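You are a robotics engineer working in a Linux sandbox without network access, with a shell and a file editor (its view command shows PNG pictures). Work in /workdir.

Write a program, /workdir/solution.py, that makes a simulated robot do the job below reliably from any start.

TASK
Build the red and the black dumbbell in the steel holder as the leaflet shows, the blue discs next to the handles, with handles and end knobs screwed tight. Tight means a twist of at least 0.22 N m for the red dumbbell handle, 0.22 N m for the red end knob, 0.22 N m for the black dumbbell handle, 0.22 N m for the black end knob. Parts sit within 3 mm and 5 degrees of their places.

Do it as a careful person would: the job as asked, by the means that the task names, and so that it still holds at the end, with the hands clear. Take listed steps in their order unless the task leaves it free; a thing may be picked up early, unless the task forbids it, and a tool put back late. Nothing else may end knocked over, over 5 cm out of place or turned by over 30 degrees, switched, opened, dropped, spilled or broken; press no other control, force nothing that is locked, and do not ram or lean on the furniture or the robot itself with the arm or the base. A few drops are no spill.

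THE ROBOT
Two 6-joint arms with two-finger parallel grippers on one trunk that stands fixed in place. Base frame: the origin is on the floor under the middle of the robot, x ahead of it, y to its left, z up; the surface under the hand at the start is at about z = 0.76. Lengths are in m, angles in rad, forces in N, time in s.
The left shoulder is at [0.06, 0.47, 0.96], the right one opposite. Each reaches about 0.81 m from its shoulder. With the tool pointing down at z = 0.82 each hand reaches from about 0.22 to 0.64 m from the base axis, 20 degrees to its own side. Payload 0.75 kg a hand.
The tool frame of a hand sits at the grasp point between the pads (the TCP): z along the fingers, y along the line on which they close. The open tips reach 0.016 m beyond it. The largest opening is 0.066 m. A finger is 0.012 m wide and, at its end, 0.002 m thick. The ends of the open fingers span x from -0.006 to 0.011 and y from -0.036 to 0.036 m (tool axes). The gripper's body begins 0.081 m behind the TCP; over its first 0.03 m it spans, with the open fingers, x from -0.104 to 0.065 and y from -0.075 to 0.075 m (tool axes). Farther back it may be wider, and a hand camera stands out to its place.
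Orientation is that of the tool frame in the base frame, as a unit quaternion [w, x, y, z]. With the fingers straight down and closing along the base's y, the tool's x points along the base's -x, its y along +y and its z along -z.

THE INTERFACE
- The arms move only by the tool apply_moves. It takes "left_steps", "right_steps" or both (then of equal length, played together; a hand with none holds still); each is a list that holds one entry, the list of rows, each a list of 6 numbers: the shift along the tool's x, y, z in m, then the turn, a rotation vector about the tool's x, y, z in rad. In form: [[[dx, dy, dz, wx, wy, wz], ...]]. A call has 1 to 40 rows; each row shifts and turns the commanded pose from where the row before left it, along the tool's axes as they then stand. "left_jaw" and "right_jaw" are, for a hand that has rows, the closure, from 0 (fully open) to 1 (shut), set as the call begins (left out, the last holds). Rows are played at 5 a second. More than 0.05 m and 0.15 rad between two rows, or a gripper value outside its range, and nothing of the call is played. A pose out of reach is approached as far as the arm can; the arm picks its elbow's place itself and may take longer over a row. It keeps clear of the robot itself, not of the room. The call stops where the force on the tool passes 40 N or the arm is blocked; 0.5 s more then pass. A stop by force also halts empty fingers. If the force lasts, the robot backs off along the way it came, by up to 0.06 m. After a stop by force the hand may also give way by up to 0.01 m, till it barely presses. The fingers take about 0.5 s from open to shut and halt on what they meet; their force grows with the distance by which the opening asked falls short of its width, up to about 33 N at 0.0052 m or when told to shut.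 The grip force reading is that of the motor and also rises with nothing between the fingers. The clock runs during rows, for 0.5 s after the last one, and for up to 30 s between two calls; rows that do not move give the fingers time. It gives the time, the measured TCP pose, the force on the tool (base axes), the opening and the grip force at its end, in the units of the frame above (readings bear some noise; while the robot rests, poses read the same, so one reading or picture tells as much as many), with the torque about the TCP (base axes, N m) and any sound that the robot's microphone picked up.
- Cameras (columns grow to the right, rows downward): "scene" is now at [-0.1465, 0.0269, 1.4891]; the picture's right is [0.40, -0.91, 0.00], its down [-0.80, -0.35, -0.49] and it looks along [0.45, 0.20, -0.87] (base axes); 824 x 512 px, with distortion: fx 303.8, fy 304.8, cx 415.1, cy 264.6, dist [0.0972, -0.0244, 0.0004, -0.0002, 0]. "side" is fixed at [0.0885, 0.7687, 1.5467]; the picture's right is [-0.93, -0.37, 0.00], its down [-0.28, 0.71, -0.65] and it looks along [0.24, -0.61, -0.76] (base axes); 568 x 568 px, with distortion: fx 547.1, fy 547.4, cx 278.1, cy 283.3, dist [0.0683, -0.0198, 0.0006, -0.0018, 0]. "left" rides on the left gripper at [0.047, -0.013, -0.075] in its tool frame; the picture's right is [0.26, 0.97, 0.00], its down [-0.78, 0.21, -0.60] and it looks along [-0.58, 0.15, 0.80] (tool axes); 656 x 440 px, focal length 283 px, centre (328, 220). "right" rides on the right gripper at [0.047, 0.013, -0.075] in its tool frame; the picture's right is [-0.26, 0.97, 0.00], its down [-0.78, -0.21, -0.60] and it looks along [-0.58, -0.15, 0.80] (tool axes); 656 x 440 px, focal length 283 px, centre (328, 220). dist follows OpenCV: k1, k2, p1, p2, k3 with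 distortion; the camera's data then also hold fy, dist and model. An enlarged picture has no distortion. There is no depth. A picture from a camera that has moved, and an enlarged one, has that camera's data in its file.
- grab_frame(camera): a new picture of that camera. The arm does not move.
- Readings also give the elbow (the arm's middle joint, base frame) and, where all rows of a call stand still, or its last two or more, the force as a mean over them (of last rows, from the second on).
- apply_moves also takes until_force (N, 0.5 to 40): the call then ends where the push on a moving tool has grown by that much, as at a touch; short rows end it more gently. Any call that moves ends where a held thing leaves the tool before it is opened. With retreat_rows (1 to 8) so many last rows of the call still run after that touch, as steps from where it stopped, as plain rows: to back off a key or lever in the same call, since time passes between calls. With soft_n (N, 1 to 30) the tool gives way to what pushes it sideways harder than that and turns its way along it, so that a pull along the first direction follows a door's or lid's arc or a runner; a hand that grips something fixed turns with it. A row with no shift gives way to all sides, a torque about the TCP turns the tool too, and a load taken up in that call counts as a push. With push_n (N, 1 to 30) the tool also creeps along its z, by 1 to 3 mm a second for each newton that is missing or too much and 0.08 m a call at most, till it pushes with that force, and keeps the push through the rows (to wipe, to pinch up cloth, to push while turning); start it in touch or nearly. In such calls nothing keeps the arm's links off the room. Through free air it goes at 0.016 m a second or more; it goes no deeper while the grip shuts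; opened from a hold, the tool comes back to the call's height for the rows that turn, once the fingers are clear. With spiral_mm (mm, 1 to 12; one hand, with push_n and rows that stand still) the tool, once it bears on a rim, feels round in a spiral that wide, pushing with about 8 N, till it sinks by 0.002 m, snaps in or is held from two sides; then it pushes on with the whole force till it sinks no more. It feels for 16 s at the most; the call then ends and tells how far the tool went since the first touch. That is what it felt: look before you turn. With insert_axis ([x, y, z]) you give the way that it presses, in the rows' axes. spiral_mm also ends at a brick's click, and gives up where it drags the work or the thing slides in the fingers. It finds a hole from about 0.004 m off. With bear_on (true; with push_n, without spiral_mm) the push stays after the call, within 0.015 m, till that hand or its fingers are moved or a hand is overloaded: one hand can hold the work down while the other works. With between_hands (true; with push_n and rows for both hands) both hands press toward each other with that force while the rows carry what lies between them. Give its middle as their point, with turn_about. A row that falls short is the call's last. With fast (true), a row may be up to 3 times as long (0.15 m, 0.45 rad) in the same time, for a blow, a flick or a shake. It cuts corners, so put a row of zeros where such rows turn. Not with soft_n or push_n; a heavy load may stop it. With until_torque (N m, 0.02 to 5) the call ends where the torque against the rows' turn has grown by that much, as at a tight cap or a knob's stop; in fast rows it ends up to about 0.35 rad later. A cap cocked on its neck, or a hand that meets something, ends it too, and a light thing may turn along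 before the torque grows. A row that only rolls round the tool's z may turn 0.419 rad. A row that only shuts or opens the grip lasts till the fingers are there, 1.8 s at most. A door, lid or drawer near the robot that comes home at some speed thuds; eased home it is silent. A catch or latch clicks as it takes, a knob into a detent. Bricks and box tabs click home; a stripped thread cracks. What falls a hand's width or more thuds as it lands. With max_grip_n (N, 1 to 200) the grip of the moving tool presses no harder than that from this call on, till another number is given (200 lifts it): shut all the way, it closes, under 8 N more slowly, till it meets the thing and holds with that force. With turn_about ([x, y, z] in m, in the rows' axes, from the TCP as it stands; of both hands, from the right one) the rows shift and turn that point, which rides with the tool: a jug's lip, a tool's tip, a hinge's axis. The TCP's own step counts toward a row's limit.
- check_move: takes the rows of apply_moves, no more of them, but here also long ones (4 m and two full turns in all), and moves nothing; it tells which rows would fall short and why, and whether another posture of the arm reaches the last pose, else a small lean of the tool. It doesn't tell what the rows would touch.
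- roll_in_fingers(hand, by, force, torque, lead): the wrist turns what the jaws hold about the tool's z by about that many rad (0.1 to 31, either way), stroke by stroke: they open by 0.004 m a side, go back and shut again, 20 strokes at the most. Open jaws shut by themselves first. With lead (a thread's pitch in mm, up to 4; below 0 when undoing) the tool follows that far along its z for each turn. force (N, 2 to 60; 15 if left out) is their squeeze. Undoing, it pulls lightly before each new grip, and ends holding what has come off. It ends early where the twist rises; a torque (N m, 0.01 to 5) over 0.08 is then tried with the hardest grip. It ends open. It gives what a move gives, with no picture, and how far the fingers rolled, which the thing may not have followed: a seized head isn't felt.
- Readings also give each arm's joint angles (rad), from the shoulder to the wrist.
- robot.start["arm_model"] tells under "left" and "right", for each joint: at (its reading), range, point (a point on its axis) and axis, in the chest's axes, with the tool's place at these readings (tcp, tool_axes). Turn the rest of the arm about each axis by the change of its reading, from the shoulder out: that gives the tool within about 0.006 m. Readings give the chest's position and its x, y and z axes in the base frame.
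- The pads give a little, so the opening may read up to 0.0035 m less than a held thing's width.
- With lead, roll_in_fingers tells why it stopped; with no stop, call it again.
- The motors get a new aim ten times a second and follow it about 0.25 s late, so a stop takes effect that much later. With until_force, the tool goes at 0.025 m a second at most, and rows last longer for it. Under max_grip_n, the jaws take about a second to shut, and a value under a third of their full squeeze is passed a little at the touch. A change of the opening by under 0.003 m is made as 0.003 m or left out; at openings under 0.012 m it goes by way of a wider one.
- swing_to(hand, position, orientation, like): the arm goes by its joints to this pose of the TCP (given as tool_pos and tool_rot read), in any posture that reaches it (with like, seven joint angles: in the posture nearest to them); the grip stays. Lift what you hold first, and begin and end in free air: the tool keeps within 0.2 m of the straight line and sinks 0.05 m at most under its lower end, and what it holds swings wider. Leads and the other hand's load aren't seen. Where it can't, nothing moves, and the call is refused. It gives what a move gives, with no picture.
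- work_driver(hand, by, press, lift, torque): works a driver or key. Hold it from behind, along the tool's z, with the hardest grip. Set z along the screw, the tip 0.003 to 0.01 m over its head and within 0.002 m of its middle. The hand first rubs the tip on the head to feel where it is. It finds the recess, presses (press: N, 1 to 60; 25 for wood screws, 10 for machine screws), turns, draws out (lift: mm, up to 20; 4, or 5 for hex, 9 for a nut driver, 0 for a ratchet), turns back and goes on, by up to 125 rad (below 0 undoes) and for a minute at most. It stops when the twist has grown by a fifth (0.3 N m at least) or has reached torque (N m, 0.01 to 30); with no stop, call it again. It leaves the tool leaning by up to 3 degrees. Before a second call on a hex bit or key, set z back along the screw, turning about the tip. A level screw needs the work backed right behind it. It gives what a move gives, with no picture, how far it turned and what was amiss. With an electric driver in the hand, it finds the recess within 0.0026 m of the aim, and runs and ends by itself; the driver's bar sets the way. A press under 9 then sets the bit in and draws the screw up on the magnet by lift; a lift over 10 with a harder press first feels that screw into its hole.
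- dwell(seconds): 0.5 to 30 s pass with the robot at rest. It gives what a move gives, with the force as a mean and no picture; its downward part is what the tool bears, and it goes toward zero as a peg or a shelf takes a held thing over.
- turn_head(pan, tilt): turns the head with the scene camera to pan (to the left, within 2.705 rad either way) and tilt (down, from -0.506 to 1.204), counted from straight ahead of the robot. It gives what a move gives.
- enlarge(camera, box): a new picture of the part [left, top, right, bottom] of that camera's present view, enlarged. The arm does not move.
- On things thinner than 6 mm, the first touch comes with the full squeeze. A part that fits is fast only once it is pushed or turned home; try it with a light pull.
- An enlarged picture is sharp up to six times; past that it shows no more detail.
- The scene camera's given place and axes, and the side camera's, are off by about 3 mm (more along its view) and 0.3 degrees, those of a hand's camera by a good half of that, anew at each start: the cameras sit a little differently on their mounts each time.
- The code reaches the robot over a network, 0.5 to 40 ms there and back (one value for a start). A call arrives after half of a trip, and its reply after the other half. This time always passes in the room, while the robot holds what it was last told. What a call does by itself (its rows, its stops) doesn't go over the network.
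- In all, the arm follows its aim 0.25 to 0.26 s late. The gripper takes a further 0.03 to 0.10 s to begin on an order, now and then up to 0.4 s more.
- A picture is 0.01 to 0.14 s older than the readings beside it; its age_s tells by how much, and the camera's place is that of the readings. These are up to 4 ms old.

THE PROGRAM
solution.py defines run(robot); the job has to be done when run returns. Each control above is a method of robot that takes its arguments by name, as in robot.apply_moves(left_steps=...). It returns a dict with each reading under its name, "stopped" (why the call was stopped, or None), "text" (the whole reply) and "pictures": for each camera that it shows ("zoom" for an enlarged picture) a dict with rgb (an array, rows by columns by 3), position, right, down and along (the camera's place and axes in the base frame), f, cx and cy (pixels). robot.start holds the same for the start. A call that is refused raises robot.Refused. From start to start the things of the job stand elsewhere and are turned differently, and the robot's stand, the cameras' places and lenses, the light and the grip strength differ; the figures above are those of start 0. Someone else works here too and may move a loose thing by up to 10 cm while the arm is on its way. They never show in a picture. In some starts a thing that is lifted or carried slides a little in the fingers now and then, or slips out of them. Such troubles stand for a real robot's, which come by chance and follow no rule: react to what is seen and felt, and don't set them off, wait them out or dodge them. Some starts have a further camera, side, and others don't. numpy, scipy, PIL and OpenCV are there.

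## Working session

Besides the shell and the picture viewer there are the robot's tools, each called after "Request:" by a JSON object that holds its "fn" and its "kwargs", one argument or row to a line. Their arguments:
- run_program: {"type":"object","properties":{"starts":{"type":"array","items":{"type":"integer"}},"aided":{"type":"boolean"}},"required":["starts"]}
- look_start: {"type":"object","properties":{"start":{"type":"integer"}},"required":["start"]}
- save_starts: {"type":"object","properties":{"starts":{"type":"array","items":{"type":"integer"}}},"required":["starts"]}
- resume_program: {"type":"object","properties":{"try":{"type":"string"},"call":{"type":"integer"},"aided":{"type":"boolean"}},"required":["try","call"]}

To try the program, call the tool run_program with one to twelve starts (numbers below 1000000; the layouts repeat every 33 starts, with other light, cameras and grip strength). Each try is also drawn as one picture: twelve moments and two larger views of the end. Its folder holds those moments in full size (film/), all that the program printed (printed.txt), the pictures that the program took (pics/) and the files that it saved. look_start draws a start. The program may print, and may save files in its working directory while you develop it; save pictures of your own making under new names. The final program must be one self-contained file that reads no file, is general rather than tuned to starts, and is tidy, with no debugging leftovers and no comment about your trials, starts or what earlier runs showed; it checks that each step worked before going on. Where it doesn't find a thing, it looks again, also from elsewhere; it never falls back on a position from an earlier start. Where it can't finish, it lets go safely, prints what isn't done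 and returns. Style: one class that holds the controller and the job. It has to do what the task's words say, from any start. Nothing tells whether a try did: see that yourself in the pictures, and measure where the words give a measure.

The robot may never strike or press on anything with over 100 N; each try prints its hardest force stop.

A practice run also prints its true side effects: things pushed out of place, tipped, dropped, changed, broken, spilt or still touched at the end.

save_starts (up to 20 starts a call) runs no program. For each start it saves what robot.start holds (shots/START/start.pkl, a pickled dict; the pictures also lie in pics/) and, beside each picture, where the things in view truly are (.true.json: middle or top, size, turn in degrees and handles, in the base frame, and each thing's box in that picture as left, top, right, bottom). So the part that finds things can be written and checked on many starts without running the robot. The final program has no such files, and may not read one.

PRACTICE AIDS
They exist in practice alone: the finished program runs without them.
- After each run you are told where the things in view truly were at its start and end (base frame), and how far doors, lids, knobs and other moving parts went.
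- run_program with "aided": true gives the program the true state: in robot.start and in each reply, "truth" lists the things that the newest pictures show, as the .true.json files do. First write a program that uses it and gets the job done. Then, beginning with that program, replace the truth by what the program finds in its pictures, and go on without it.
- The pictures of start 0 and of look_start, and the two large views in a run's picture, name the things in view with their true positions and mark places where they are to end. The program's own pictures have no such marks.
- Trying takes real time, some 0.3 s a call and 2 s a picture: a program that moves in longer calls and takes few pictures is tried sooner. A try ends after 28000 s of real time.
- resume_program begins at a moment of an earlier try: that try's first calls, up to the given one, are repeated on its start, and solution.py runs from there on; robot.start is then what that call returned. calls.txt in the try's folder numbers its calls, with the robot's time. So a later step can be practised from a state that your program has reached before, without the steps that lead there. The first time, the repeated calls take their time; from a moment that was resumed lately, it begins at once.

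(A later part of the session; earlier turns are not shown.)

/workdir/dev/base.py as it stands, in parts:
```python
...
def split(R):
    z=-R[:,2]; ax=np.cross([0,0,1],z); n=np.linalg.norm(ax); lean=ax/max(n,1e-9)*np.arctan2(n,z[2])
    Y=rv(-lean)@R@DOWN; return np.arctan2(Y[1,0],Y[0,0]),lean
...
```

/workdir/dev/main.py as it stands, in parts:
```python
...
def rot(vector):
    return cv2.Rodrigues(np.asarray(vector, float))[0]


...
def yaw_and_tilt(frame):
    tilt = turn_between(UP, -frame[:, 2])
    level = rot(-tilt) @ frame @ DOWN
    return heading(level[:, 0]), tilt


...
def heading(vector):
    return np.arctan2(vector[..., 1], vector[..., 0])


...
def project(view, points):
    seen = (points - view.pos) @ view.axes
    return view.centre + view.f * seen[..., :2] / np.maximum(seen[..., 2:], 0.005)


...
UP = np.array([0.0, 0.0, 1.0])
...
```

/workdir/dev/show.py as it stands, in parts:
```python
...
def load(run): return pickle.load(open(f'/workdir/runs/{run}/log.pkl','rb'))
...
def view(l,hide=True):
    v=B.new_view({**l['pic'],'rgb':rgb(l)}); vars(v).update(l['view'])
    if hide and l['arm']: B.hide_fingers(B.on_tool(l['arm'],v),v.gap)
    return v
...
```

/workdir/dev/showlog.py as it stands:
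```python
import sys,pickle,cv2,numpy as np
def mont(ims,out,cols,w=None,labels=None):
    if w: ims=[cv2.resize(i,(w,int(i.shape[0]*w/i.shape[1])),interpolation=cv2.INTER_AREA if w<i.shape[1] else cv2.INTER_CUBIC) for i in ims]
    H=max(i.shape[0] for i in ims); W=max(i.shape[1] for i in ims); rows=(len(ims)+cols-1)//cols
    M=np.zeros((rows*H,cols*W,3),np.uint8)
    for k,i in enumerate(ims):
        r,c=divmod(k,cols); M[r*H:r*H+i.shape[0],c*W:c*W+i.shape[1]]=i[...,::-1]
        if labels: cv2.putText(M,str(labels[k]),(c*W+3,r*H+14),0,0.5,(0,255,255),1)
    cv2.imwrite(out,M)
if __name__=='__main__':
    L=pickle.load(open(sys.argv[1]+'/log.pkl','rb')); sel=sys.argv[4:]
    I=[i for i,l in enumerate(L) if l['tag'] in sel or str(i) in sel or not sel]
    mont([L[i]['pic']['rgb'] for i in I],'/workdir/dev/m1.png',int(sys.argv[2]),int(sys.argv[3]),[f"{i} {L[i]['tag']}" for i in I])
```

```bash
cd /workdir; head -c 2500 runs/031_start30/dev.txt; python3 dev/show.py 031_start30 3 520 raw 0 11 20 21 22 23 24 25 26 27 31 32
```

```text
[ 1.16  0.35 -0.37 -3.99 -3.21  1.51] [-13.15   0.27   1.66] [ 0.23 -0.07 -0.02] [1.77 0.29 0.42] [-0.12 -0.18  0.04]
[-0.85  0.28  0.6   2.76  0.78 -0.39] [5.01 0.33 0.6 ] [ 0.23 -0.63 -0.01] [-1.43 -0.11  1.  ] [0.06 0.06 0.  ]
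#49 t=118 0 red end
   pick left red end lean 0 roll -45 cost 0.2
    locate red end True 0.90 moved [-0.14  0.91  0.65] err [-1.21  4.43  0.15] tilt 0 0 p 21
     align 4 [ 0.86 -0.22 -1.74] [-0.21 -0.21 -0.13]
     plumb -6 lag 2.5 [-0.31  0.31]
     plumb -6 lag 2.9 [ 0.38 -0.2 ]
     plumb 36 lag -4.0 [-1.47  0.37]
    gap 0.0114
    hold True 0.85 [ 1.43 -0.06 81.46] d [-0.29  0.2   0.2 ] [-0.15  0.11 -0.2 ] err [-1.22  4.64 -0.43] tilt 0.7 1 p 22
    hold True 0.82 [ 1.46 -0.04 81.41] d [ 0.03  0.02 -0.05] [-0.09  0.09  0.  ] err [-1.36  4.03  0.13] tilt 0.7 1 p 23
     align 1 [-0.28  0.4   2.81] [-0.64 -0.41 -0.06]
     plumb -16 lag 2.2 [ 0.92 -1.11]
     plumb 45 lag -7.5 [0.06 1.26]
   set_down red end [279.26  44.97 784.  ]
   pick right red end lean 0 roll 0 cost 0.0
    locate red end False 0.28 moved [0. 0. 0.] err None tilt 0 None p 24
Trouble: the red end is not where it was expected.
   let_go 73 p 25
   review holder moved [0. 0. 0.] p 25
#77 t=184 0 red end
    inspect red end True 0.88 moved [ 12.53 -40.26  12.37] err [-1.77  4.31  0.21] tilt 102 102 p 26
   stand_up red end [291.79   4.71 796.37] [-0.08 -0.98 -0.21]
   pick right red end lean 0 roll 21 cost 0.0
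    locate red end True 0.87 moved [ 0.19 -1.49 -0.36] err [-1.57  2.83 -0.25] tilt 102 102 p 27
     align 10 [-1.2   0.96 -0.78] [ 0.22 -0.01  0.15]
     plumb -7 lag 7.1 [0.69 0.09]
     plumb -10 lag 10.0 [ 0.11 -0.03]
     plumb -13 lag 13.0 [0.11 0.08]
Trouble: the right hand did not get hold of the red end.
   let_go 98 p 28
   review holder moved [0. 0. 0.] p 28
#103 t=260 0 red end
   stand_up red end [291.98   3.22 796.01] [-0.08 -0.97 -0.21]
   pick left red end lean -0 roll -31 cost 1.1
    locate red end False 0.30 moved [0. 0. 0.] err None tilt 102 None p 29
Trouble: the red end is not where it was expected.
   let_go 105 p 30
   review holder moved [0. 0. 0.] p 30
#109 t=276 0 red end
    inspect red end True 0.71 moved [ 50.2  -14.61 -16.07] err [ 0.54  3.48 -3.12] tilt 93 90 p 31
   stand_up red end [342.18 -11.39 779.94] [-0.67 -0.74 -0.05]
   pick right red end lean 0 roll -10 cost 0.5
    locate red end True 0.87 moved [-0.52 -1.42  0.95] err [-0.9   2.85 -0.32] tilt 90 90 p 32
     align 2 [-0.31  1.03 -0.03] [ 0.06 -0.03 -0.12]
  
```

View /workdir/dev/m1.png

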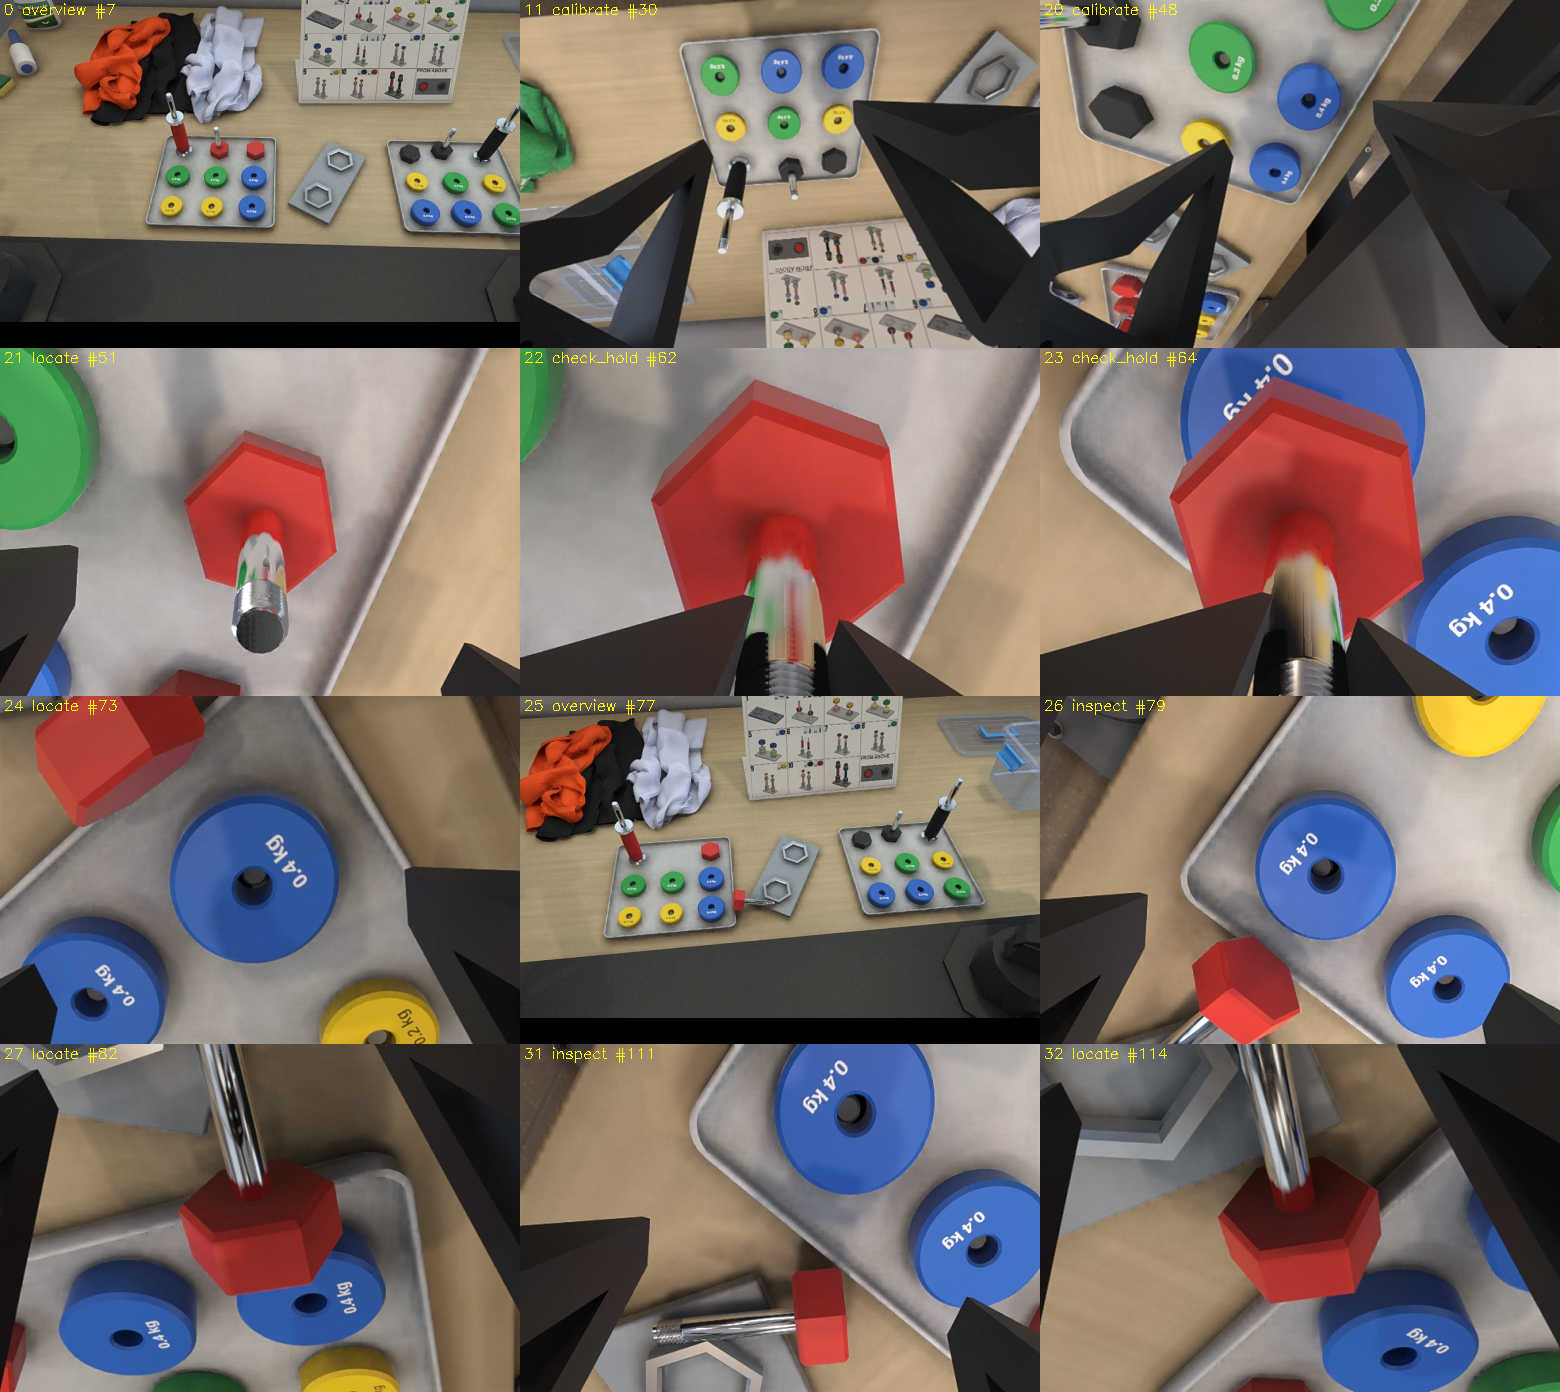

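```bash
cd /workdir; python3 - <<'E'
import sys; sys.path.insert(0,'dev')
from show import *
D=load('031_start30')
for m in D['moves']:
    if 60<=m['n']<=74:
        p,f=m['pose']; y,t=yaw_and_tilt(f); print(m['n'],m['by'],m['by2'],m['arm'],p*1000,'yaw %.0f'%np.degrees(y),np.degrees(t),m['F'],m['held'],'%.1f'%m['t'],m['gap'])
E
sed -n 62,76p runs/031_start30/calls.txt | cut -c1-300; ls runs/031_start30/film; cat runs/031_start30/printed.txt
```

```text
60 shut_hand pick left [444.73 137.67 845.91] yaw -86 [ 0.09 -0.19  0.  ] [ 0.5  -0.5   4.4  -0.01  0.09 -0.05] None 143.2 0.0114
61 follow follow left [443.26 138.04 877.52] yaw -86 [ 0.32  0.55 -0.  ] [ 0.6  -1.1  -6.3  -0.04 -0.03  0.  ] end 146.6 0.0114
63 follow follow left [285.91  45.89 902.04] yaw -62 [-0.05 -0.68  0.  ] [ 4.5  -8.3  -3.8   0.02  0.1  -0.08] end 150.0 0.0114
65 follow follow left [284.37  47.84 894.3 ] yaw -62 [-0.09 -0.5   0.  ] [ 1.7  -2.9  -1.3   0.05  0.03  0.06] end 151.4 0.0114
66 align align left [283.91  48.79 880.22] yaw -62 [-0.76 -0.43  0.  ] [-0.6  -0.9  -0.4   0.09  0.03  0.03] end 154.6 0.0114
67 follow follow left [284.83  47.68 866.64] yaw -62 [-1.   -0.52  0.  ] [ 0.2  -0.5   2.8   0.12  0.05  0.02] end 157.5 0.0114
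68 release set_down left [279.62  45.14 864.15] yaw -62 [-1.01 -0.25  0.  ] [-0.7  -1.2   4.5  -0.17 -0.02 -0.09] end 158.9 0.0114
69 open_hand release left [282.84  49.41 861.51] yaw -62 [-0.43 -0.21  0.  ] [-1.1   1.7   0.7  -0.06  0.01  0.04] None 160.2 0.0657
70 follow follow left [282.91  50.67 899.22] yaw -62 [ 0.21  0.12 -0.  ] [-0.3  -1.2  -2.2  -0.03  0.03  0.03] None 162.6 0.0657
71 follow follow left [ 296.89  601.15 1094.13] yaw 0 [-2.17  0.44  0.  ] [-3.5  -2.4  -2.5  -0.02 -0.03  0.07] None 168.1 0.0657
72 follow follow right [281.36  32.67 896.97] yaw 67 [-2.56 -0.19  0.  ] [-2.7  -6.6   0.1  -0.08 -0.01 -0.06] None 173.9 0.066
74 follow follow right [ 299.47 -600.78 1091.3 ] yaw 0 [ 1.27  0.76 -0.  ] [-2.4   1.4  -1.9  -0.01  0.11 -0.09] None 182.6 0.066
62 146.6 s enlarge
63 150.0 s apply_moves
64 150.0 s enlarge
65 151.4 s apply_moves
66 154.6 s apply_moves
67 157.5 s apply_moves
68 158.9 s apply_moves
69 160.2 s apply_moves
70 162.6 s apply_moves
71 168.1 s apply_moves
72 173.9 s apply_moves
73 174.0 s enlarge
74 182.6 s apply_moves
75 183.7 s turn_head
76 183.8 s grab_frame
00_0s.png
01_34s.png
02_55s.png
03_90s.png
04_125s.png
05_150s.png
06_184s.png
07_227s.png
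08_275s.png
09_324s.png
10_362s.png
11_429s.png
9 lines; Giving up: the right hand did not get hold of the red end. | END 166 cpu 60 [0, 0]
```

```bash
cd /workdir; cat > dev/rel.py <<'E'
import sys,glob; sys.path.insert(0,'/workdir/dev')
from show import *
np.set_printoptions(precision=1)
for run in sorted(sum((glob.glob(f'/workdir/runs/{a}*') for a in sys.argv[1:]),[])):
    M=load(run.split('/')[-1])['moves']
    for i,m in enumerate(M):
        if m['by']=='release' and m['by2']=='set_down':
            sh=np.array([.06,.47 if m['arm']=='left' else -.47,.96]); R=rot(UP*heading(m['pose'][0]-sh))
            d=lambda a,b:(M[b]['pose'][0]-M[a]['pose'][0])@R*1000
            print(run[-10:],m['n'],m['arm'],m['held'],'z %.0f'%(m['pose'][0][2]*1000),'sink',d(i-2,i-1),'rel',d(i-1,i),'open',d(i,i+1),'up',d(i+1,i+2),'dq',np.degrees(m['q']-M[i-1]['q']))
E
python3 dev/rel.py 030 031 | grep -E 'end|handle' | cut -c1-200
```

```text
030_start1 93 right end z 866 sink [  0.9  -0.2 -14.7] rel [ 0.2  0.  -0.1] open [-1.3 -0.6 -4.8] up [-2.1  0.7 36.7] dq [ 0.   0.1 -0.1  0.   0.  -0. ]
030_start1 397 right handle z 932 sink [-0.2  0.  -8.3] rel [ 0.8  0.  -0.2] open [-1.5 -0.2 -5.9] up [-0.3  0.1 70.7] dq [-0.   0.1 -0.1  0.  -0.2 -0. ]
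30_start11 313 left handle z 933 sink [-0.2 -0.1 -1.6] rel [ 1.1 -0.  -0. ] open [-0.  -0.9  0.3] up [-1.3  0.7 72.9] dq [-0.  -0.1  0.1  0.  -0.5 -0. ]
30_start12 93 right end z 867 sink [  0.2  -0.1 -10.9] rel [ 0.2  0.  -0. ] open [-1.2 -0.1 -4. ] up [-1.7  0.4 38.3] dq [ 0.  -0.   0.  -0.1 -0.1  0.1]
30_start12 425 right handle z 932 sink [ 0.1  0.  -8.2] rel [ 0.8 -0.  -0. ] open [-2.   0.6 -4.5] up [-0.7 -0.6 74.4] dq [ 0.1 -0.   0.1 -0.2 -0.3  0.1]
30_start13 92 right end z 867 sink [ 0.3 -0.3 -9.6] rel [ 0.1 -0.  -0. ] open [ 1.1 -0.1  0.2] up [-2.2  0.3 30.1] dq [-0.  -0.1  0.2  0.  -0.2 -0. ]
30_start17 93 right end z 867 sink [  0.6   0.3 -10.6] rel [ 0.2  0.1 -0.2] open [-2.  -0.5 -5.9] up [-1.2  0.3 35.3] dq [-0.   0.   0.   0.1 -0.1 -0.2]
30_start17 399 right handle z 930 sink [-0.3  0.7 -7.7] rel [ 0.1 -0.2 -0.9] open [-0.9  0.  -6. ] up [ 0.5 -0.4 82.4] dq [-0.1 -0.   0.2  0.1 -0.2 -0.1]
30_start24 116 left end z 832 sink [ -0.   -0.1 -12. ] rel [ 0.1  0.2 -0.4] open [-0.6  0.4 -0.1] up [-1.8 -0.3 45.3] dq [ 0.1 -0.1  0.3 -0.3 -0.5  0.4]
30_start24 210 right end z 867 sink [ 0.3 -0.1 -1.6] rel [-0.1  0.2 -0. ] open [-0.8 -0.5 -4.8] up [-1.4 -0.1 42.1] dq [-0.  -0.2  0.4  0.1 -0.4 -0.2]
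30_start25 68 left end z 840 sink [  1.3   0.3 -11.3] rel [-0.2 -0.3 -0.9] open [-1.2 -0.  -1. ] up [-1.8  0.2 33. ] dq [-0.   0.   0.1  0.2 -0.1 -0.1]
30_start25 372 left handle z 908 sink [  0.3   0.3 -12.2] rel [-0.2 -1.1 -1.2] open [-1.4  0.5 -5.2] up [ 0.5 -0.6 78.5] dq [ 0.2  0.   0.1 -0.1 -0.1  0. ]
30_start26 94 right end z 868 sink [ 0.6 -0.4 -9.1] rel [-0.3  0.1 -0. ] open [ 0.7  0.2 -0.1] up [-2.8  0.3 30. ] dq [ 0.  -0.1  0.1 -0.  -0.1  0. ]
30_start26 417 right handle z 932 sink [ 1.   0.1 -9. ] rel [-0.2  0.2 -0.4] open [ 0.1  0.  -0.1] up [-1.  -0.7 64.6] dq [ 0.  -0.1  0.2  0.  -0.1 -0.1]
30_start28 95 right end z 863 sink [  0.2   0.1 -13.6] rel [ 0.5  0.2 -0.1] open [-2.4 -1.4 -5. ] up [-0.   0.6 39.5] dq [ 0.   0.1 -0.2 -0.   0.1  0. ]
30_start28 405 right handle z 931 sink [ 0.4  0.1 -9.2] rel [ 0.1  0.1 -0.1] open [-2.4  0.1 -6.3] up [ 0.1  0.2 80. ] dq [-0.  -0.   0.1  0.1 -0.1 -0.1]
30_start29 67 left end z 866 sink [  0.1   0.1 -11.9] rel [ 0.5 -0.3 -0. ] open [-1.5  0.4 -6. ] up [-1.9 -0.  38.9] dq [ 0.1 -0.1  0.2 -0.1 -0.5  0.1]
30_start29 357 left handle z 932 sink [-0.5 -0.1 -9.6] rel [ 0.  0. -0.] open [-1.6 -0.1 -5.8] up [ 2.  -0.1 73.2] dq [ 0.   0.1 -0.2 -0.   0.2  0. ]
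030_start5 334 left handle z 933 sink [ -0.5   0.4 -10.2] rel [ 1.1 -0.4 -0.1] open [-1.4  0.1 -5. ] up [-0.3  0.3 72.1] dq [ 0.  -0.   0.   0.1 -0.3 -0. ]
31_start13 92 right end z 866 sink [  1.7   0.6 -10.6] rel [-0.1  0.2 -0.9] open [ 1.3 -0.1 -0.1] up [-3.4 -0.1 31.8] dq [ 0.  -0.3  0.7  0.  -0.9  0. ]
31_start13 403 left handle z 885 sink [ 1.7 -0.1 -0.2] rel [-0.3 -0.1 -3.7] open [-2.1 -0.1 -2.2] up [ -1.3   0.8 103.1] dq [-0.   0.3  0.2  0.1 -0.2 -0.1]
31_start13 528 right handle z 933 sink [ 0.3 -0.2 -9. ] rel [ 0.6 -0.  -0.1] open [-0.9 -0.2 -0.1] up [-0.9  0.2 72. ] dq [ 0.   0.1 -0.1 -0.1 -0.1  0. ]
31_start14 99 right end z 868 sink [-0.5  0.1 -2.3] rel [-0.2  0.  -0.8] open [ 0.3  0.7 -0.1] up [-2.3 -0.1 35.8] dq [ 0.   0.1 -0.1 -0.   0.1  0. ]
31_start14 443 right handle z 930 sink [ 0.  -0.4 -8.9] rel [ 0.1  0.4 -0.2] open [-1.  -0.  -0.9] up [ 0.8  0.  69. ] dq [-0.  -0.1  0.1  0.2 -0.2 -0.1]
31_start16 95 right end z 866 sink [  0.2  -0.1 -13.5] rel [ 0.5  0.1 -0.2] open [-1.8  0.7 -4.3] up [-1.1 -0.4 38.6] dq [ 0.   0.  -0.  -0.1 -0.1 -0. ]
31_start16 370 left handle z 908 sink [  0.3   0.5 -10.4] rel [-0.   0.5 -0.8] open [-2.   0.2 -3.6] up [-0.2 -0.2 77.8] dq [-0.1  0.1  0.1  0.  -0.1  0. ]
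31_start16 402 left handle z 908 sink [  2.    0.4 -11.4] rel [-0.  -0.  -0.1] open [-2.3 -0.3 -2. ] up [-0.8  0.8 75.5] dq [ 0.  0.  0.  0. -0. -0.]
31_start16 501 left handle z 951 sink [ 1.7 -0.  -0.2] rel [-1.2  0.4 -2.6] open [ -6.7  -0.2 -12.9] up [-2.1 -0.6 49.3] dq [-0.1  0.2  0.2  0.   0.1 -0.3]
31_start16 530 left handle z 908 sink [  0.7   0.7 -10.9] rel [ 0.1 -0.  -0.1] open [-2.6 -0.2 -4.1] up [ 0.5  0.2 76.4] dq [ 0.  0. -0.  0. -0.  0.]
31_start21 89 right end z 863 sink [  1.2  -0.4 -12. ] rel [ 0.2 -0.4 -0.3] open [ 1.  -0.4  0.3] up [-3.9  0.5 33.9] dq [-0.   0.1 -0.1  0.  -0.  -0. ]
31_start21 456 right handle z 931 sink [  0.8  -0.6 -12.7] rel [ 0.1  0.3 -0.1] open [ 1.  -0.  -0.1] up [-3.1 -0.3 72.5] dq [-0.  -0.3  0.5  0.1 -0.6 -0. ]
31_start24 95 right end z 865 sink [  0.2  -0.3 -11.1] rel [ 0.3 -0.1 -0.1] open [-1.4  0.4 -3.8] up [-0.9 -0.2 37.4] dq [-0.   0.1 -0.1 -0.   0.  -0. ]
31_start24 443 right handle z 932 sink [ 0.4 -0.2 -9.8] rel [ 0.2 -0.8 -0.3] open [-1.   0.3 -3.7] up [-0.2 -0.1 71.3] dq [-0.1 -0.   0.1 -0.1 -0.2 -0.1]
31_start27 89 right end z 867 sink [ 0.3 -0.1 -8.6] rel [ 0.5 -0.1 -0.3] open [-3.6 -0.1 -5.4] up [ 0.5 -0.2 38.7] dq [-0.   0.   0.   0.  -0.2 -0. ]
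31_start27 153 right end z 831 sink [ 0.7  0.5 -0. ] rel [ 0.  -0.  -1.2] open [ -3.3  -0.4 -10.8] up [-2.2  0.4 60.7] dq [ 0.   0.   0.2 -0.  -0.3  0. ]
31_start27 175 right end z 865 sink [  0.6  -0.1 -12.1] rel [-0.1  0.2 -0.1] open [-2.2 -0.2 -7.8] up [ 0.1  0.1 39.7] dq [ 0.  -0.1  0.3  0.  -0.3 -0. ]
31_start27 588 right handle z 932 sink [ 0.3  0.3 -8.8] rel [-0.4  0.2 -0.2] open [-2.  -0.  -8.3] up [ 0.4  0.  80.7] dq [ 0.  -0.4  0.8  0.  -0.8  0.1]
031_start3 98 right end z 864 sink [ -0.3  -0.4 -14.9] rel [-0.1  0.2 -0.2] open [-0.4 -0.   0. ] up [-1.4 -0.4 33.7] dq [ 0.  -0.   0.1 -0.  -0.   0. ]
031_start3 493 right handle z 930 sink [  0.5  -0.1 -10.9] rel [ 0.9 -0.1 -0.8] open [-0.1 -0.1 -0.5] up [-2.1  0.2 76.1] dq [-0.   0.   0.1 -0.  -0.4  0.2]
31_start30 68 left end z 864 sink [  1.4   0.3 -13.6] rel [-0.1 -5.8 -2.5] open [-2.3  4.8 -2.6] up [-1.1  0.6 37.7] dq [ 0.6  0.2  0.1  0.3 -0.2  0.3]
31_start31 504 right handle z 930 sink [ 0.5 -0.2 -2.4] rel [ 0.5  0.3 -1.7] open [ 0.4 -0.1  0.1] up [-2.9 -0.  79.3] dq [ 0.1  0.1  0.2 -0.1 -0.4  0.1]
31_start32 95 right end z 872 sink [  1.6  -0.5 -11.5] rel [-0.8  0.1 -0.2] open [-0.2 -0.5 -3.2] up [-1.9  0.3 27.8] dq [-0.   0.   0.   0.   0.2  0.1]
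31_start32 500 right handle z 930 sink [ -1.1   0.  -10. ] rel [ 0.2 -0.1 -0.2] open [-1.7 -0.4 -5.6] up [ 1.3  0.4 78.4] dq [-0.  0. -0.  0. -0. -0.]
031_start7 93 right end z 867 sink [ 1.  -0.7 -9.7] rel [-0.2  0.4 -0.2] open [-3.2 -0.4 -5.6] up [ 0.   0.4 36.6] dq [ 0.  -0.   0.1  0.  -0.1  0. ]
031_start7 615 right handle z 931 sink [  1.2  -0.2 -10.8] rel [ 0.9  0.2 -0.3] open [-2.5 -0.4 -5.1] up [-0.3  0.1 72.9] dq [ 0.  -0.1  0.2  0.1 -0.5 -0. ]
031_start8 91 right end z 866 sink [  0.8   0.  -11.4] rel [ 0.  -0.1 -0. ] open [-2.9 -0.7 -5. ] up [ 0.   0.2 38.6] dq [ 0.   0.1 -0.1 -0.1  0.1  0.1]
031_start8 465 right handle z 931 sink [ 0.2  0.1 -8.3] rel [-0.1 -0.1 -0.9] open [-1.1  0.5 -4.7] up [-0.1 -0.5 70.1] dq [ 0.  -0.   0.3 -0.1 -0.3  0. ]
```

```bash
cd /workdir; awk '/^#109/,/^END/' runs/031_start30/dev.txt | cut -c1-160; python3 - <<'E'
import sys; sys.path.insert(0,'dev')
from show import *
D=load('031_start30')
for m in D['moves']:
    if m['by']=='shut_hand':
        p,f=m['pose']; y,t=yaw_and_tilt(f); print(m['n'],m['by'],m['by2'],m['arm'],p*1000,'yaw %.0f'%np.degrees(y),np.degrees(t),m['F'],m['held'],'%.1f'%m['t'],m['gap'])
print(D['log'][-2]['holder'])
E
python3 dev/show.py 031_start30 3 520 32 34 36
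```

```text
#109 t=276 0 red end
    inspect red end True 0.71 moved [ 50.2  -14.61 -16.07] err [ 0.54  3.48 -3.12] tilt 93 90 p 31
   stand_up red end [342.18 -11.39 779.94] [-0.67 -0.74 -0.05]
   pick right red end lean 0 roll -10 cost 0.5
    locate red end True 0.87 moved [-0.52 -1.42  0.95] err [-0.9   2.85 -0.32] tilt 90 90 p 32
     align 2 [-0.31  1.03 -0.03] [ 0.06 -0.03 -0.12]
     plumb -8 lag 0.7 [-0.33  0.95]
Trouble: the right hand did not get hold of the red end.
   let_go 120 p 33
   review holder moved [0. 0. 0.] p 33
#125 t=324 0 red end
   stand_up red end [341.66 -12.81 780.89] [-0.69 -0.73 -0.  ]
   pick right red end lean 0 roll -12 cost 1.1
    locate red end True 0.89 moved [-0.06  0.21  0.04] err [-1.42  2.55 -0.29] tilt 90 90 p 34
     align 4 [0.6  0.18 0.06] [-0.02 -0.07 -0.09]
     plumb -8 lag 1.2 [0.1  0.13]
Trouble: the right hand did not get hold of the red end.
   let_go 135 p 35
   review holder moved [0. 0. 0.] p 35
#140 t=362 0 red end
   stand_up red end [341.6  -12.6  780.94] [-0.67 -0.74 -0.01]
   pick right red end lean 0 roll -11 cost 1.1
    locate red end True 0.89 moved [-0.07 -0.25 -0.16] err [-1.58  2.4  -0.35] tilt 90 90 p 36
     align 2 [-0.21 -0.31 -0.7 ] [-0.33  0.05 -0.02]
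     plumb -7 lag 1.1 [0.31 0.43]
Trouble: the right hand did not get hold of the red end.
   let_go 148 p 37
   review holder moved [0. 0. 0.] p 37
#153 t=393 0 red end
   stand_up red end [341.53 -12.85 780.78] [-0.68 -0.74 -0.  ]
   pick right red end lean 0 roll -11 cost 1.1
    locate red end True 0.88 moved [0.04 0.39 0.22] err [-0.68  2.91 -0.18] tilt 90 90 p 38
     align 4 [ 0.4  -1.13 -2.07] [-0.14 -0.12  0.31]
     plumb -6 lag 1.8 [-0.45 -0.35]
Trouble: the right hand did not get hold of the red end.
Giving up: the right hand did not get hold of the red end.
Not done on the red dumbbell: end, yellow, green, blue, handle, blue, green, yellow, knob
Not done on the black dumbbell: end, yellow, green, blue, handle, blue, green, yellow, knob
   let_go 163 p 39
END 166 cpu 60 [0, 0]
60 shut_hand pick left [444.73 137.67 845.91] yaw -86 [ 0.09 -0.19  0.  ] [ 0.5  -0.5   4.4  -0.01  0.09 -0.05] None 143.2 0.0114
98 shut_hand pick right [301.94 -61.   797.11] yaw 85 [ 1.56 -1.32  0.  ] [-1.2  -3.8  19.7  -0.2  -0.27 -0.13] None 252.6 0.0298
120 shut_hand pick right [302.14 -66.25 788.35] yaw 45 [-0.45 -0.01  0.  ] [ 0.   -3.8   7.2  -0.17 -0.13 -0.03] None 315.4 0.025
135 shut_hand pick right [302.15 -66.07 788.63] yaw 47 [-0.38 -0.12  0.  ] [-0.4  -2.9   2.9  -0.01 -0.13 -0.04] None 353.5 0.0255
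148 shut_hand pick right [300.41 -66.56 788.25] yaw 47 [-0.83  0.07  0.  ] [-1.   -4.7   3.9   0.03 -0.16 -0.04] None 385.2 0.0238
163 shut_hand pick right [299.11 -66.36 789.13] yaw 47 [-0.84  0.07  0.  ] [ 1.5  -0.8   4.2  -0.18 -0.01  0.01] None 422.5 0.0222
(array([ 0.37, -0.12,  0.76]), array([[-0.87, -0.49,  0.  ],
       [ 0.49, -0.87,  0.  ],
       [ 0.  ,  0.  ,  1.  ]]))
```

View /workdir/dev/m1.png

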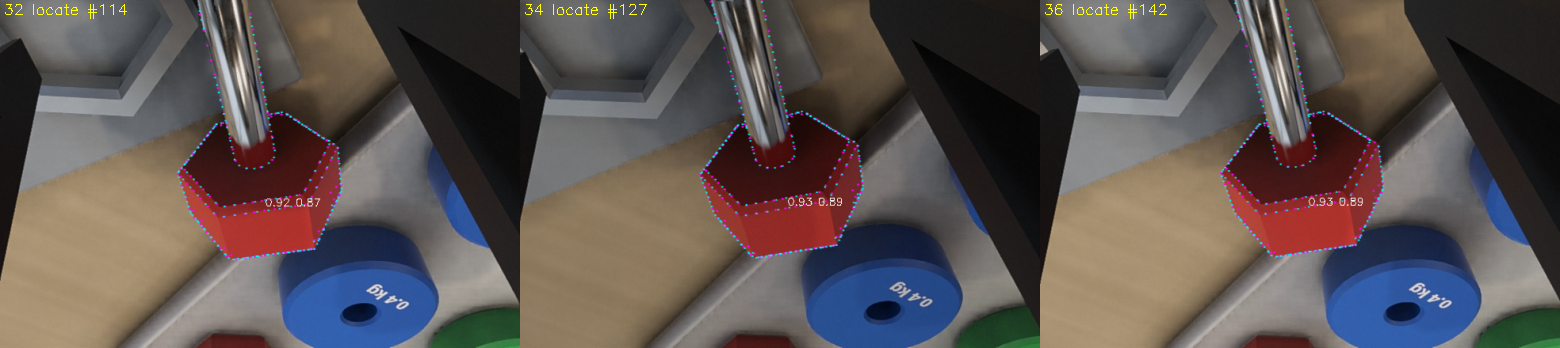

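```bash
cd /workdir; awk '/^#2[0-9][0-9]/,/^#376/' runs/031_start16/dev.txt | cut -c1-170 | grep -v -E 'align|plumb'; python3 dev/show.py 031_start16 4 400 raw 58 64 71 72 73 74 75 78 81 82 115 117
```

```text
#208 t=448 4 red green
   pick left green disc of the red dumbbell lean 0 roll -15 cost 0.1
    locate green disc of the red dumbbell True 0.93 moved [1.06 1.95 0.17] err [-4.02 -7.79 -0.08] tilt 0 0 p 47
    gap 0.0536
    hold True 0.93 [ 0.86  0.25 16.65] d [ 0.17  0.21 -0.24] [-0.09 -0.03 -0.  ] err [-3.79 -7.99  0.52] tilt 0.6 0 p 48
    tip 0.78 [ 0.45 -0.35  0.  ] p 49
    hold True 0.90 [ 0.87  0.25 16.66] d [ 0.01 -0.    0.01] [0.01 0.03 0.  ] err [-3.52 -7.97  1.15] tilt 0.5 0 p 50
    locate green disc of the red dumbbell True 0.96 moved [ 0.3  -0.66 -0.24] err [-2.85 -7.94  0.01] tilt 0 0 p 51
#235 t=502 5 black green
   pick right green disc of the black dumbbell lean 0 roll 0 cost 0.0
    locate green disc of the black dumbbell True 0.89 moved [ 0.15 -0.09 -0.14] err [-1.97 -7.94 -0.39] tilt 0 0 p 52
    gap 0.0536
    hold True 0.90 [ 1.87 -0.35 17.46] d [ 0.11 -0.37 -0.09] [ 0.17 -0.18 -0.  ] err [-2.59 -7.82 -0.18] tilt 0.4 0 p 53
    hold True 0.91 [ 1.93 -0.37 17.4 ] d [ 0.06 -0.02 -0.06] [ 0.13  0.1  -0.  ] err [-2.81 -7.72 -0.54] tilt 0.4 0 p 54
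   set_down green disc of the black dumbbell [285.49 -48.7  784.  ]
   pick left green disc of the black dumbbell lean 0 roll 0 cost 0.0
    locate green disc of the black dumbbell True 0.93 moved [ 0.09 -1.35 -0.17] err [-2.42 -9.06 -0.42] tilt 0 0 p 55
    gap 0.0536
    hold True 0.88 [ 1.93  0.26 19.44] d [0.25 0.25 0.01] [-0.14  0.16  0.  ] err [-3.23 -9.19 -0.36] tilt 0.5 0 p 56
    tip 0.72 [-0.19 -0.49  0.  ] p 57
    hold True 0.92 [ 1.89  0.28 19.45] d [-0.04  0.01  0.01] [ 0.03 -0.13 -0.  ] err [-3.08 -8.53  0.17] tilt 1.0 1 p 58
    locate green disc of the black dumbbell True 0.90 moved [ 0.39  0.37 -0.68] err [-2.84 -7.36  0.57] tilt 0 0 p 59
#284 t=606 6 red blue
   pick left blue disc of the red dumbbell lean 0 roll 0 cost 0.0
    locate blue disc of the red dumbbell True 0.94 moved [0.99 0.84 1.03] err [-3.67 -8.04  1.03] tilt 0 0 p 60
    gap 0.0577
    hold True 0.93 [ 0.5   0.26 17.36] d [0.32 0.26 0.23] [-0.21 -0.03  0.  ] err [-3.48 -7.7   1.12] tilt 0.5 0 p 61
    tip 0.70 [0.28 0.38 0.  ] p 62
    hold True 0.90 [ 0.52  0.24 17.39] d [ 0.02 -0.03  0.02] [0.1  0.02 0.  ] err [-3.46 -7.85  0.97] tilt 0.3 0 p 63
    locate blue disc of the red dumbbell True 0.95 moved [-0.44  0.88  0.34] err [-3.   -7.68  0.34] tilt 0 0 p 64
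#316 t=675 7 black blue
   pick left blue disc of the black dumbbell lean 14 roll 0 cost 1.6
    locate blue disc of the black dumbbell True 0.94 moved [-0.14 -1.16 -0.11] err [-2.44 -8.95 -0.11] tilt 0 0 p 65
    gap 0.0567
    hold True 0.92 [ 4.44  0.25 16.91] d [-0.72  0.25  0.16] [-0.18  0.41 -0.  ] err [-2.62 -8.37 -0.03] tilt 0.9 1 p 66
    tip 0.72 [-0.64 -0.52  0.  ] p 67
    hold True 0.93 [ 4.43  0.25 16.95] d [-0.01  0.    0.04] [-0.02 -0.   -0.  ] err [-3.67 -8.78  0.08] tilt 2.3 2 p 68
    locate blue disc of the black dumbbell True 0.95 moved [0.72 0.12 0.07] err [-3.75 -7.76  0.07] tilt 0 0 p 69
#342 t=724 8 red handle
   pick left red handle lean 0 roll 0 cost 0.1
    locate red handle True 0.83 moved [0.97 3.   1.46] err [-5.25 -7.67  0.96] tilt 0 0 p 70
    gap 0.0114
    hold True 0.78 [  1.86   0.43 147.76] d [-0.9   0.28  0.29] [-0.   -0.19 -0.  ] err [-5.45 -7.39  0.97] tilt 0.2 0 p 71
    tip 0.27 None p 72
    tip 0.29 None p 73
    tip 0.05 None p 74
    tip 0.04 None p 75
Trouble: the top of the rod is not where it was.
   let_go 361 p 76
    hold True 0.82 [  1.82   0.48 147.29] d [-0.04  0.05 -0.46] [-0.05 -0.09  0.  ] err [-4.03 -7.08  1.44] tilt 11.0 11 p 76
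    hold True 0.85 [  2.13   0.45 147.53] d [ 0.3  -0.02  0.23] [0.02 0.15 0.  ] err [-3.62 -7.78  0.94] tilt 0.9 1 p 77
   set_down red handle [376.07 225.18 760.  ]
   review holder moved [0. 0. 0.] p 78
#376 t=788 8 red handle
```

View /workdir/dev/m1.png

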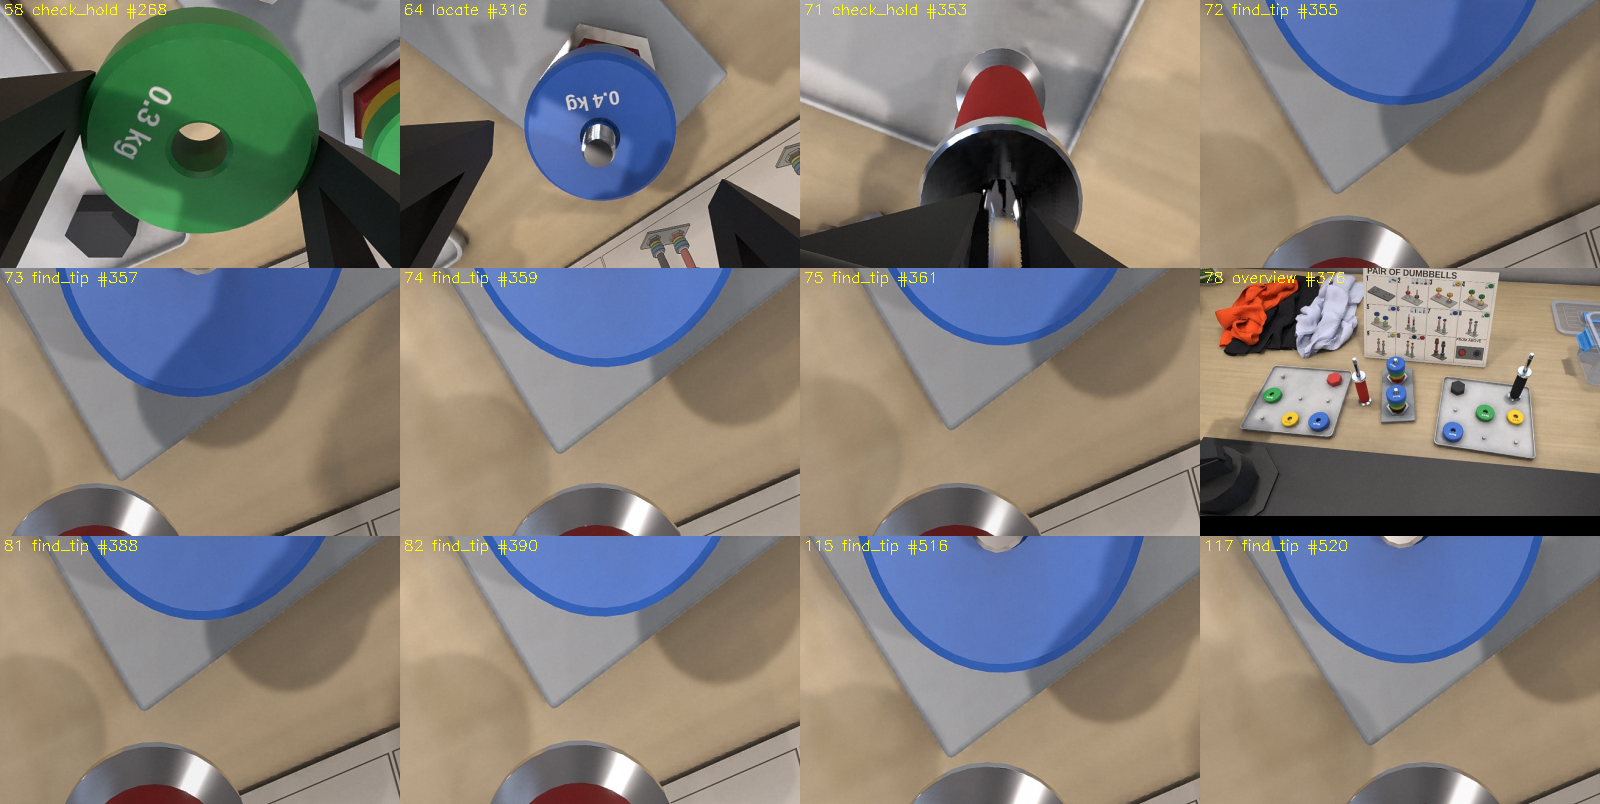

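```bash
cd /workdir; python3 - <<'E'
import sys; sys.path.insert(0,'dev')
from show import *
D=load('031_start16'); L=D['log']
for i in (62,64,72,73,74,75,81,115):
    l=L[i]; v=view(l); p,f=l['pose']; y,t=yaw_and_tilt(f)
    T=l['tracks'][-1]
    tw=[(q['name'][:8],q['pos']*1000) for q in l['parts'] if q['mounted'] and q['owner']=='red'][-1]
    print(i,l['tag'],p*1000,np.degrees(y),np.degrees(t),'q',np.degrees(v.q),'exp',T['pos']*1000,tw,project(v,np.r_[tw[1][:2]/1000,.8615]),v.centre,v.f,v.image.shape)
for t in L[72]['truth']: print(t['name'],np.array(t['centre'])*1000)
E
```

```text
62 find_tip [480.7   92.55 901.36] -54.54771158716419 [ 0.08  0.03 -0.  ] q [ 38.38  46.69  47.06   7.35  86.07 -13.08] exp [469.45 136.66 861.5 ] ('green di', array([469.15, 136.06, 809.26])) [329.07 207.14] [ -83.2 1194.6] 1673.9 (440, 656, 3)
64 locate [469.12 140.49 900.01] -54.703276883648215 [ 0.46  0.83 -0.  ] q [ 35.1   37.24  64.62   7.56  78.84 -16.6 ] exp [469.07 137.27 827.28] ('blue dis', array([469.43, 136.44, 827.  ])) [324.29 253.93] [343.  380.9] 586.1 (440, 656, 3)
72 find_tip [ 499.29  115.2  1030.22] -39.62582971439516 [-5.05 -8.01  0.  ] q [35.57 38.62 37.59  6.54 94.12 -0.98] exp [481.   137.32 861.5 ] ('blue dis', array([469.  , 137.32, 827.34])) [ 331.47 -107.25] [ 238.3 1307.6] 1684.1 (440, 656, 3)
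73 find_tip [ 494.31  110.91 1030.57] -39.12206741669108 [-5.7  -7.14  0.  ] q [35.88 38.56 37.59  7.53 94.48 -0.02] exp [475.6  132.22 861.5 ] ('blue dis', array([469.  , 137.32, 827.34])) [333.93 -58.29] [ 155.1 1307.6] 1684.1 (440, 656, 3)
74 find_tip [ 503.32  127.85 1040.63] -39.277863201813915 [-5.94 -7.63  0.  ] q [33.82 37.57 37.49  7.78 95.05 -2.17] exp [479.2  137.02 861.5 ] ('blue dis', array([469.  , 137.32, 827.34])) [ 324.01 -103.8 ] [ 321.6 1307.6] 1684.1 (440, 656, 3)
75 find_tip [ 498.91  123.57 1053.71] -39.39712976383811 [-6.88 -8.33  0.  ] q [34.35 36.99 36.05  8.03 95.94 -1.69] exp [477.4  128.32 861.5 ] ('blue dis', array([469.  , 137.32, 827.34])) [ 330.02 -132.17] [ 256.1 1307.6] 1684.1 (440, 656, 3)
81 find_tip [ 502.03  119.14 1040.08] -39.03692639178959 [-5.92 -7.77  0.  ] q [34.72 39.12 34.78  7.52 96.1  -1.07] exp [479.2  137.62 861.5 ] ('blue dis', array([469.  , 137.32, 827.34])) [ 332.12 -137.26] [ 250.2 1307.6] 1684.1 (440, 656, 3)
115 find_tip [ 500.1   123.86 1032.75] -39.40675053264946 [-4.28 -6.98  0.  ] q [34.75 38.88 36.5   6.68 96.24 -1.57] exp [469.6  137.32 861.5 ] ('blue dis', array([469.  , 137.32, 827.34])) [326.27 -39.35] [ 315.6 1307.6] 1684.1 (440, 656, 3)
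steel dumbbell holder [415. 135. 770.]
red dumbbell end [472. 145. 817.]
small weight disc [472. 145. 801.]
middle weight disc [ 363. -135.  773.]
large weight disc [472. 145. 837.]
large weight disc [289. -42. 774.]
middle weight disc [358. 127. 818.]
small weight disc [285. 435. 771.]
black dumbbell end [358. 126. 817.]
small weight disc [ 357. -223.  771.]
middle weight disc [472. 145. 818.]
large weight disc [285. 347. 774.]
large weight disc [359. 126. 837.]
middle weight disc [365. 523. 773.]
small weight disc [359. 126. 801.]
red dumbbell handle [509. 120. 978.]
```

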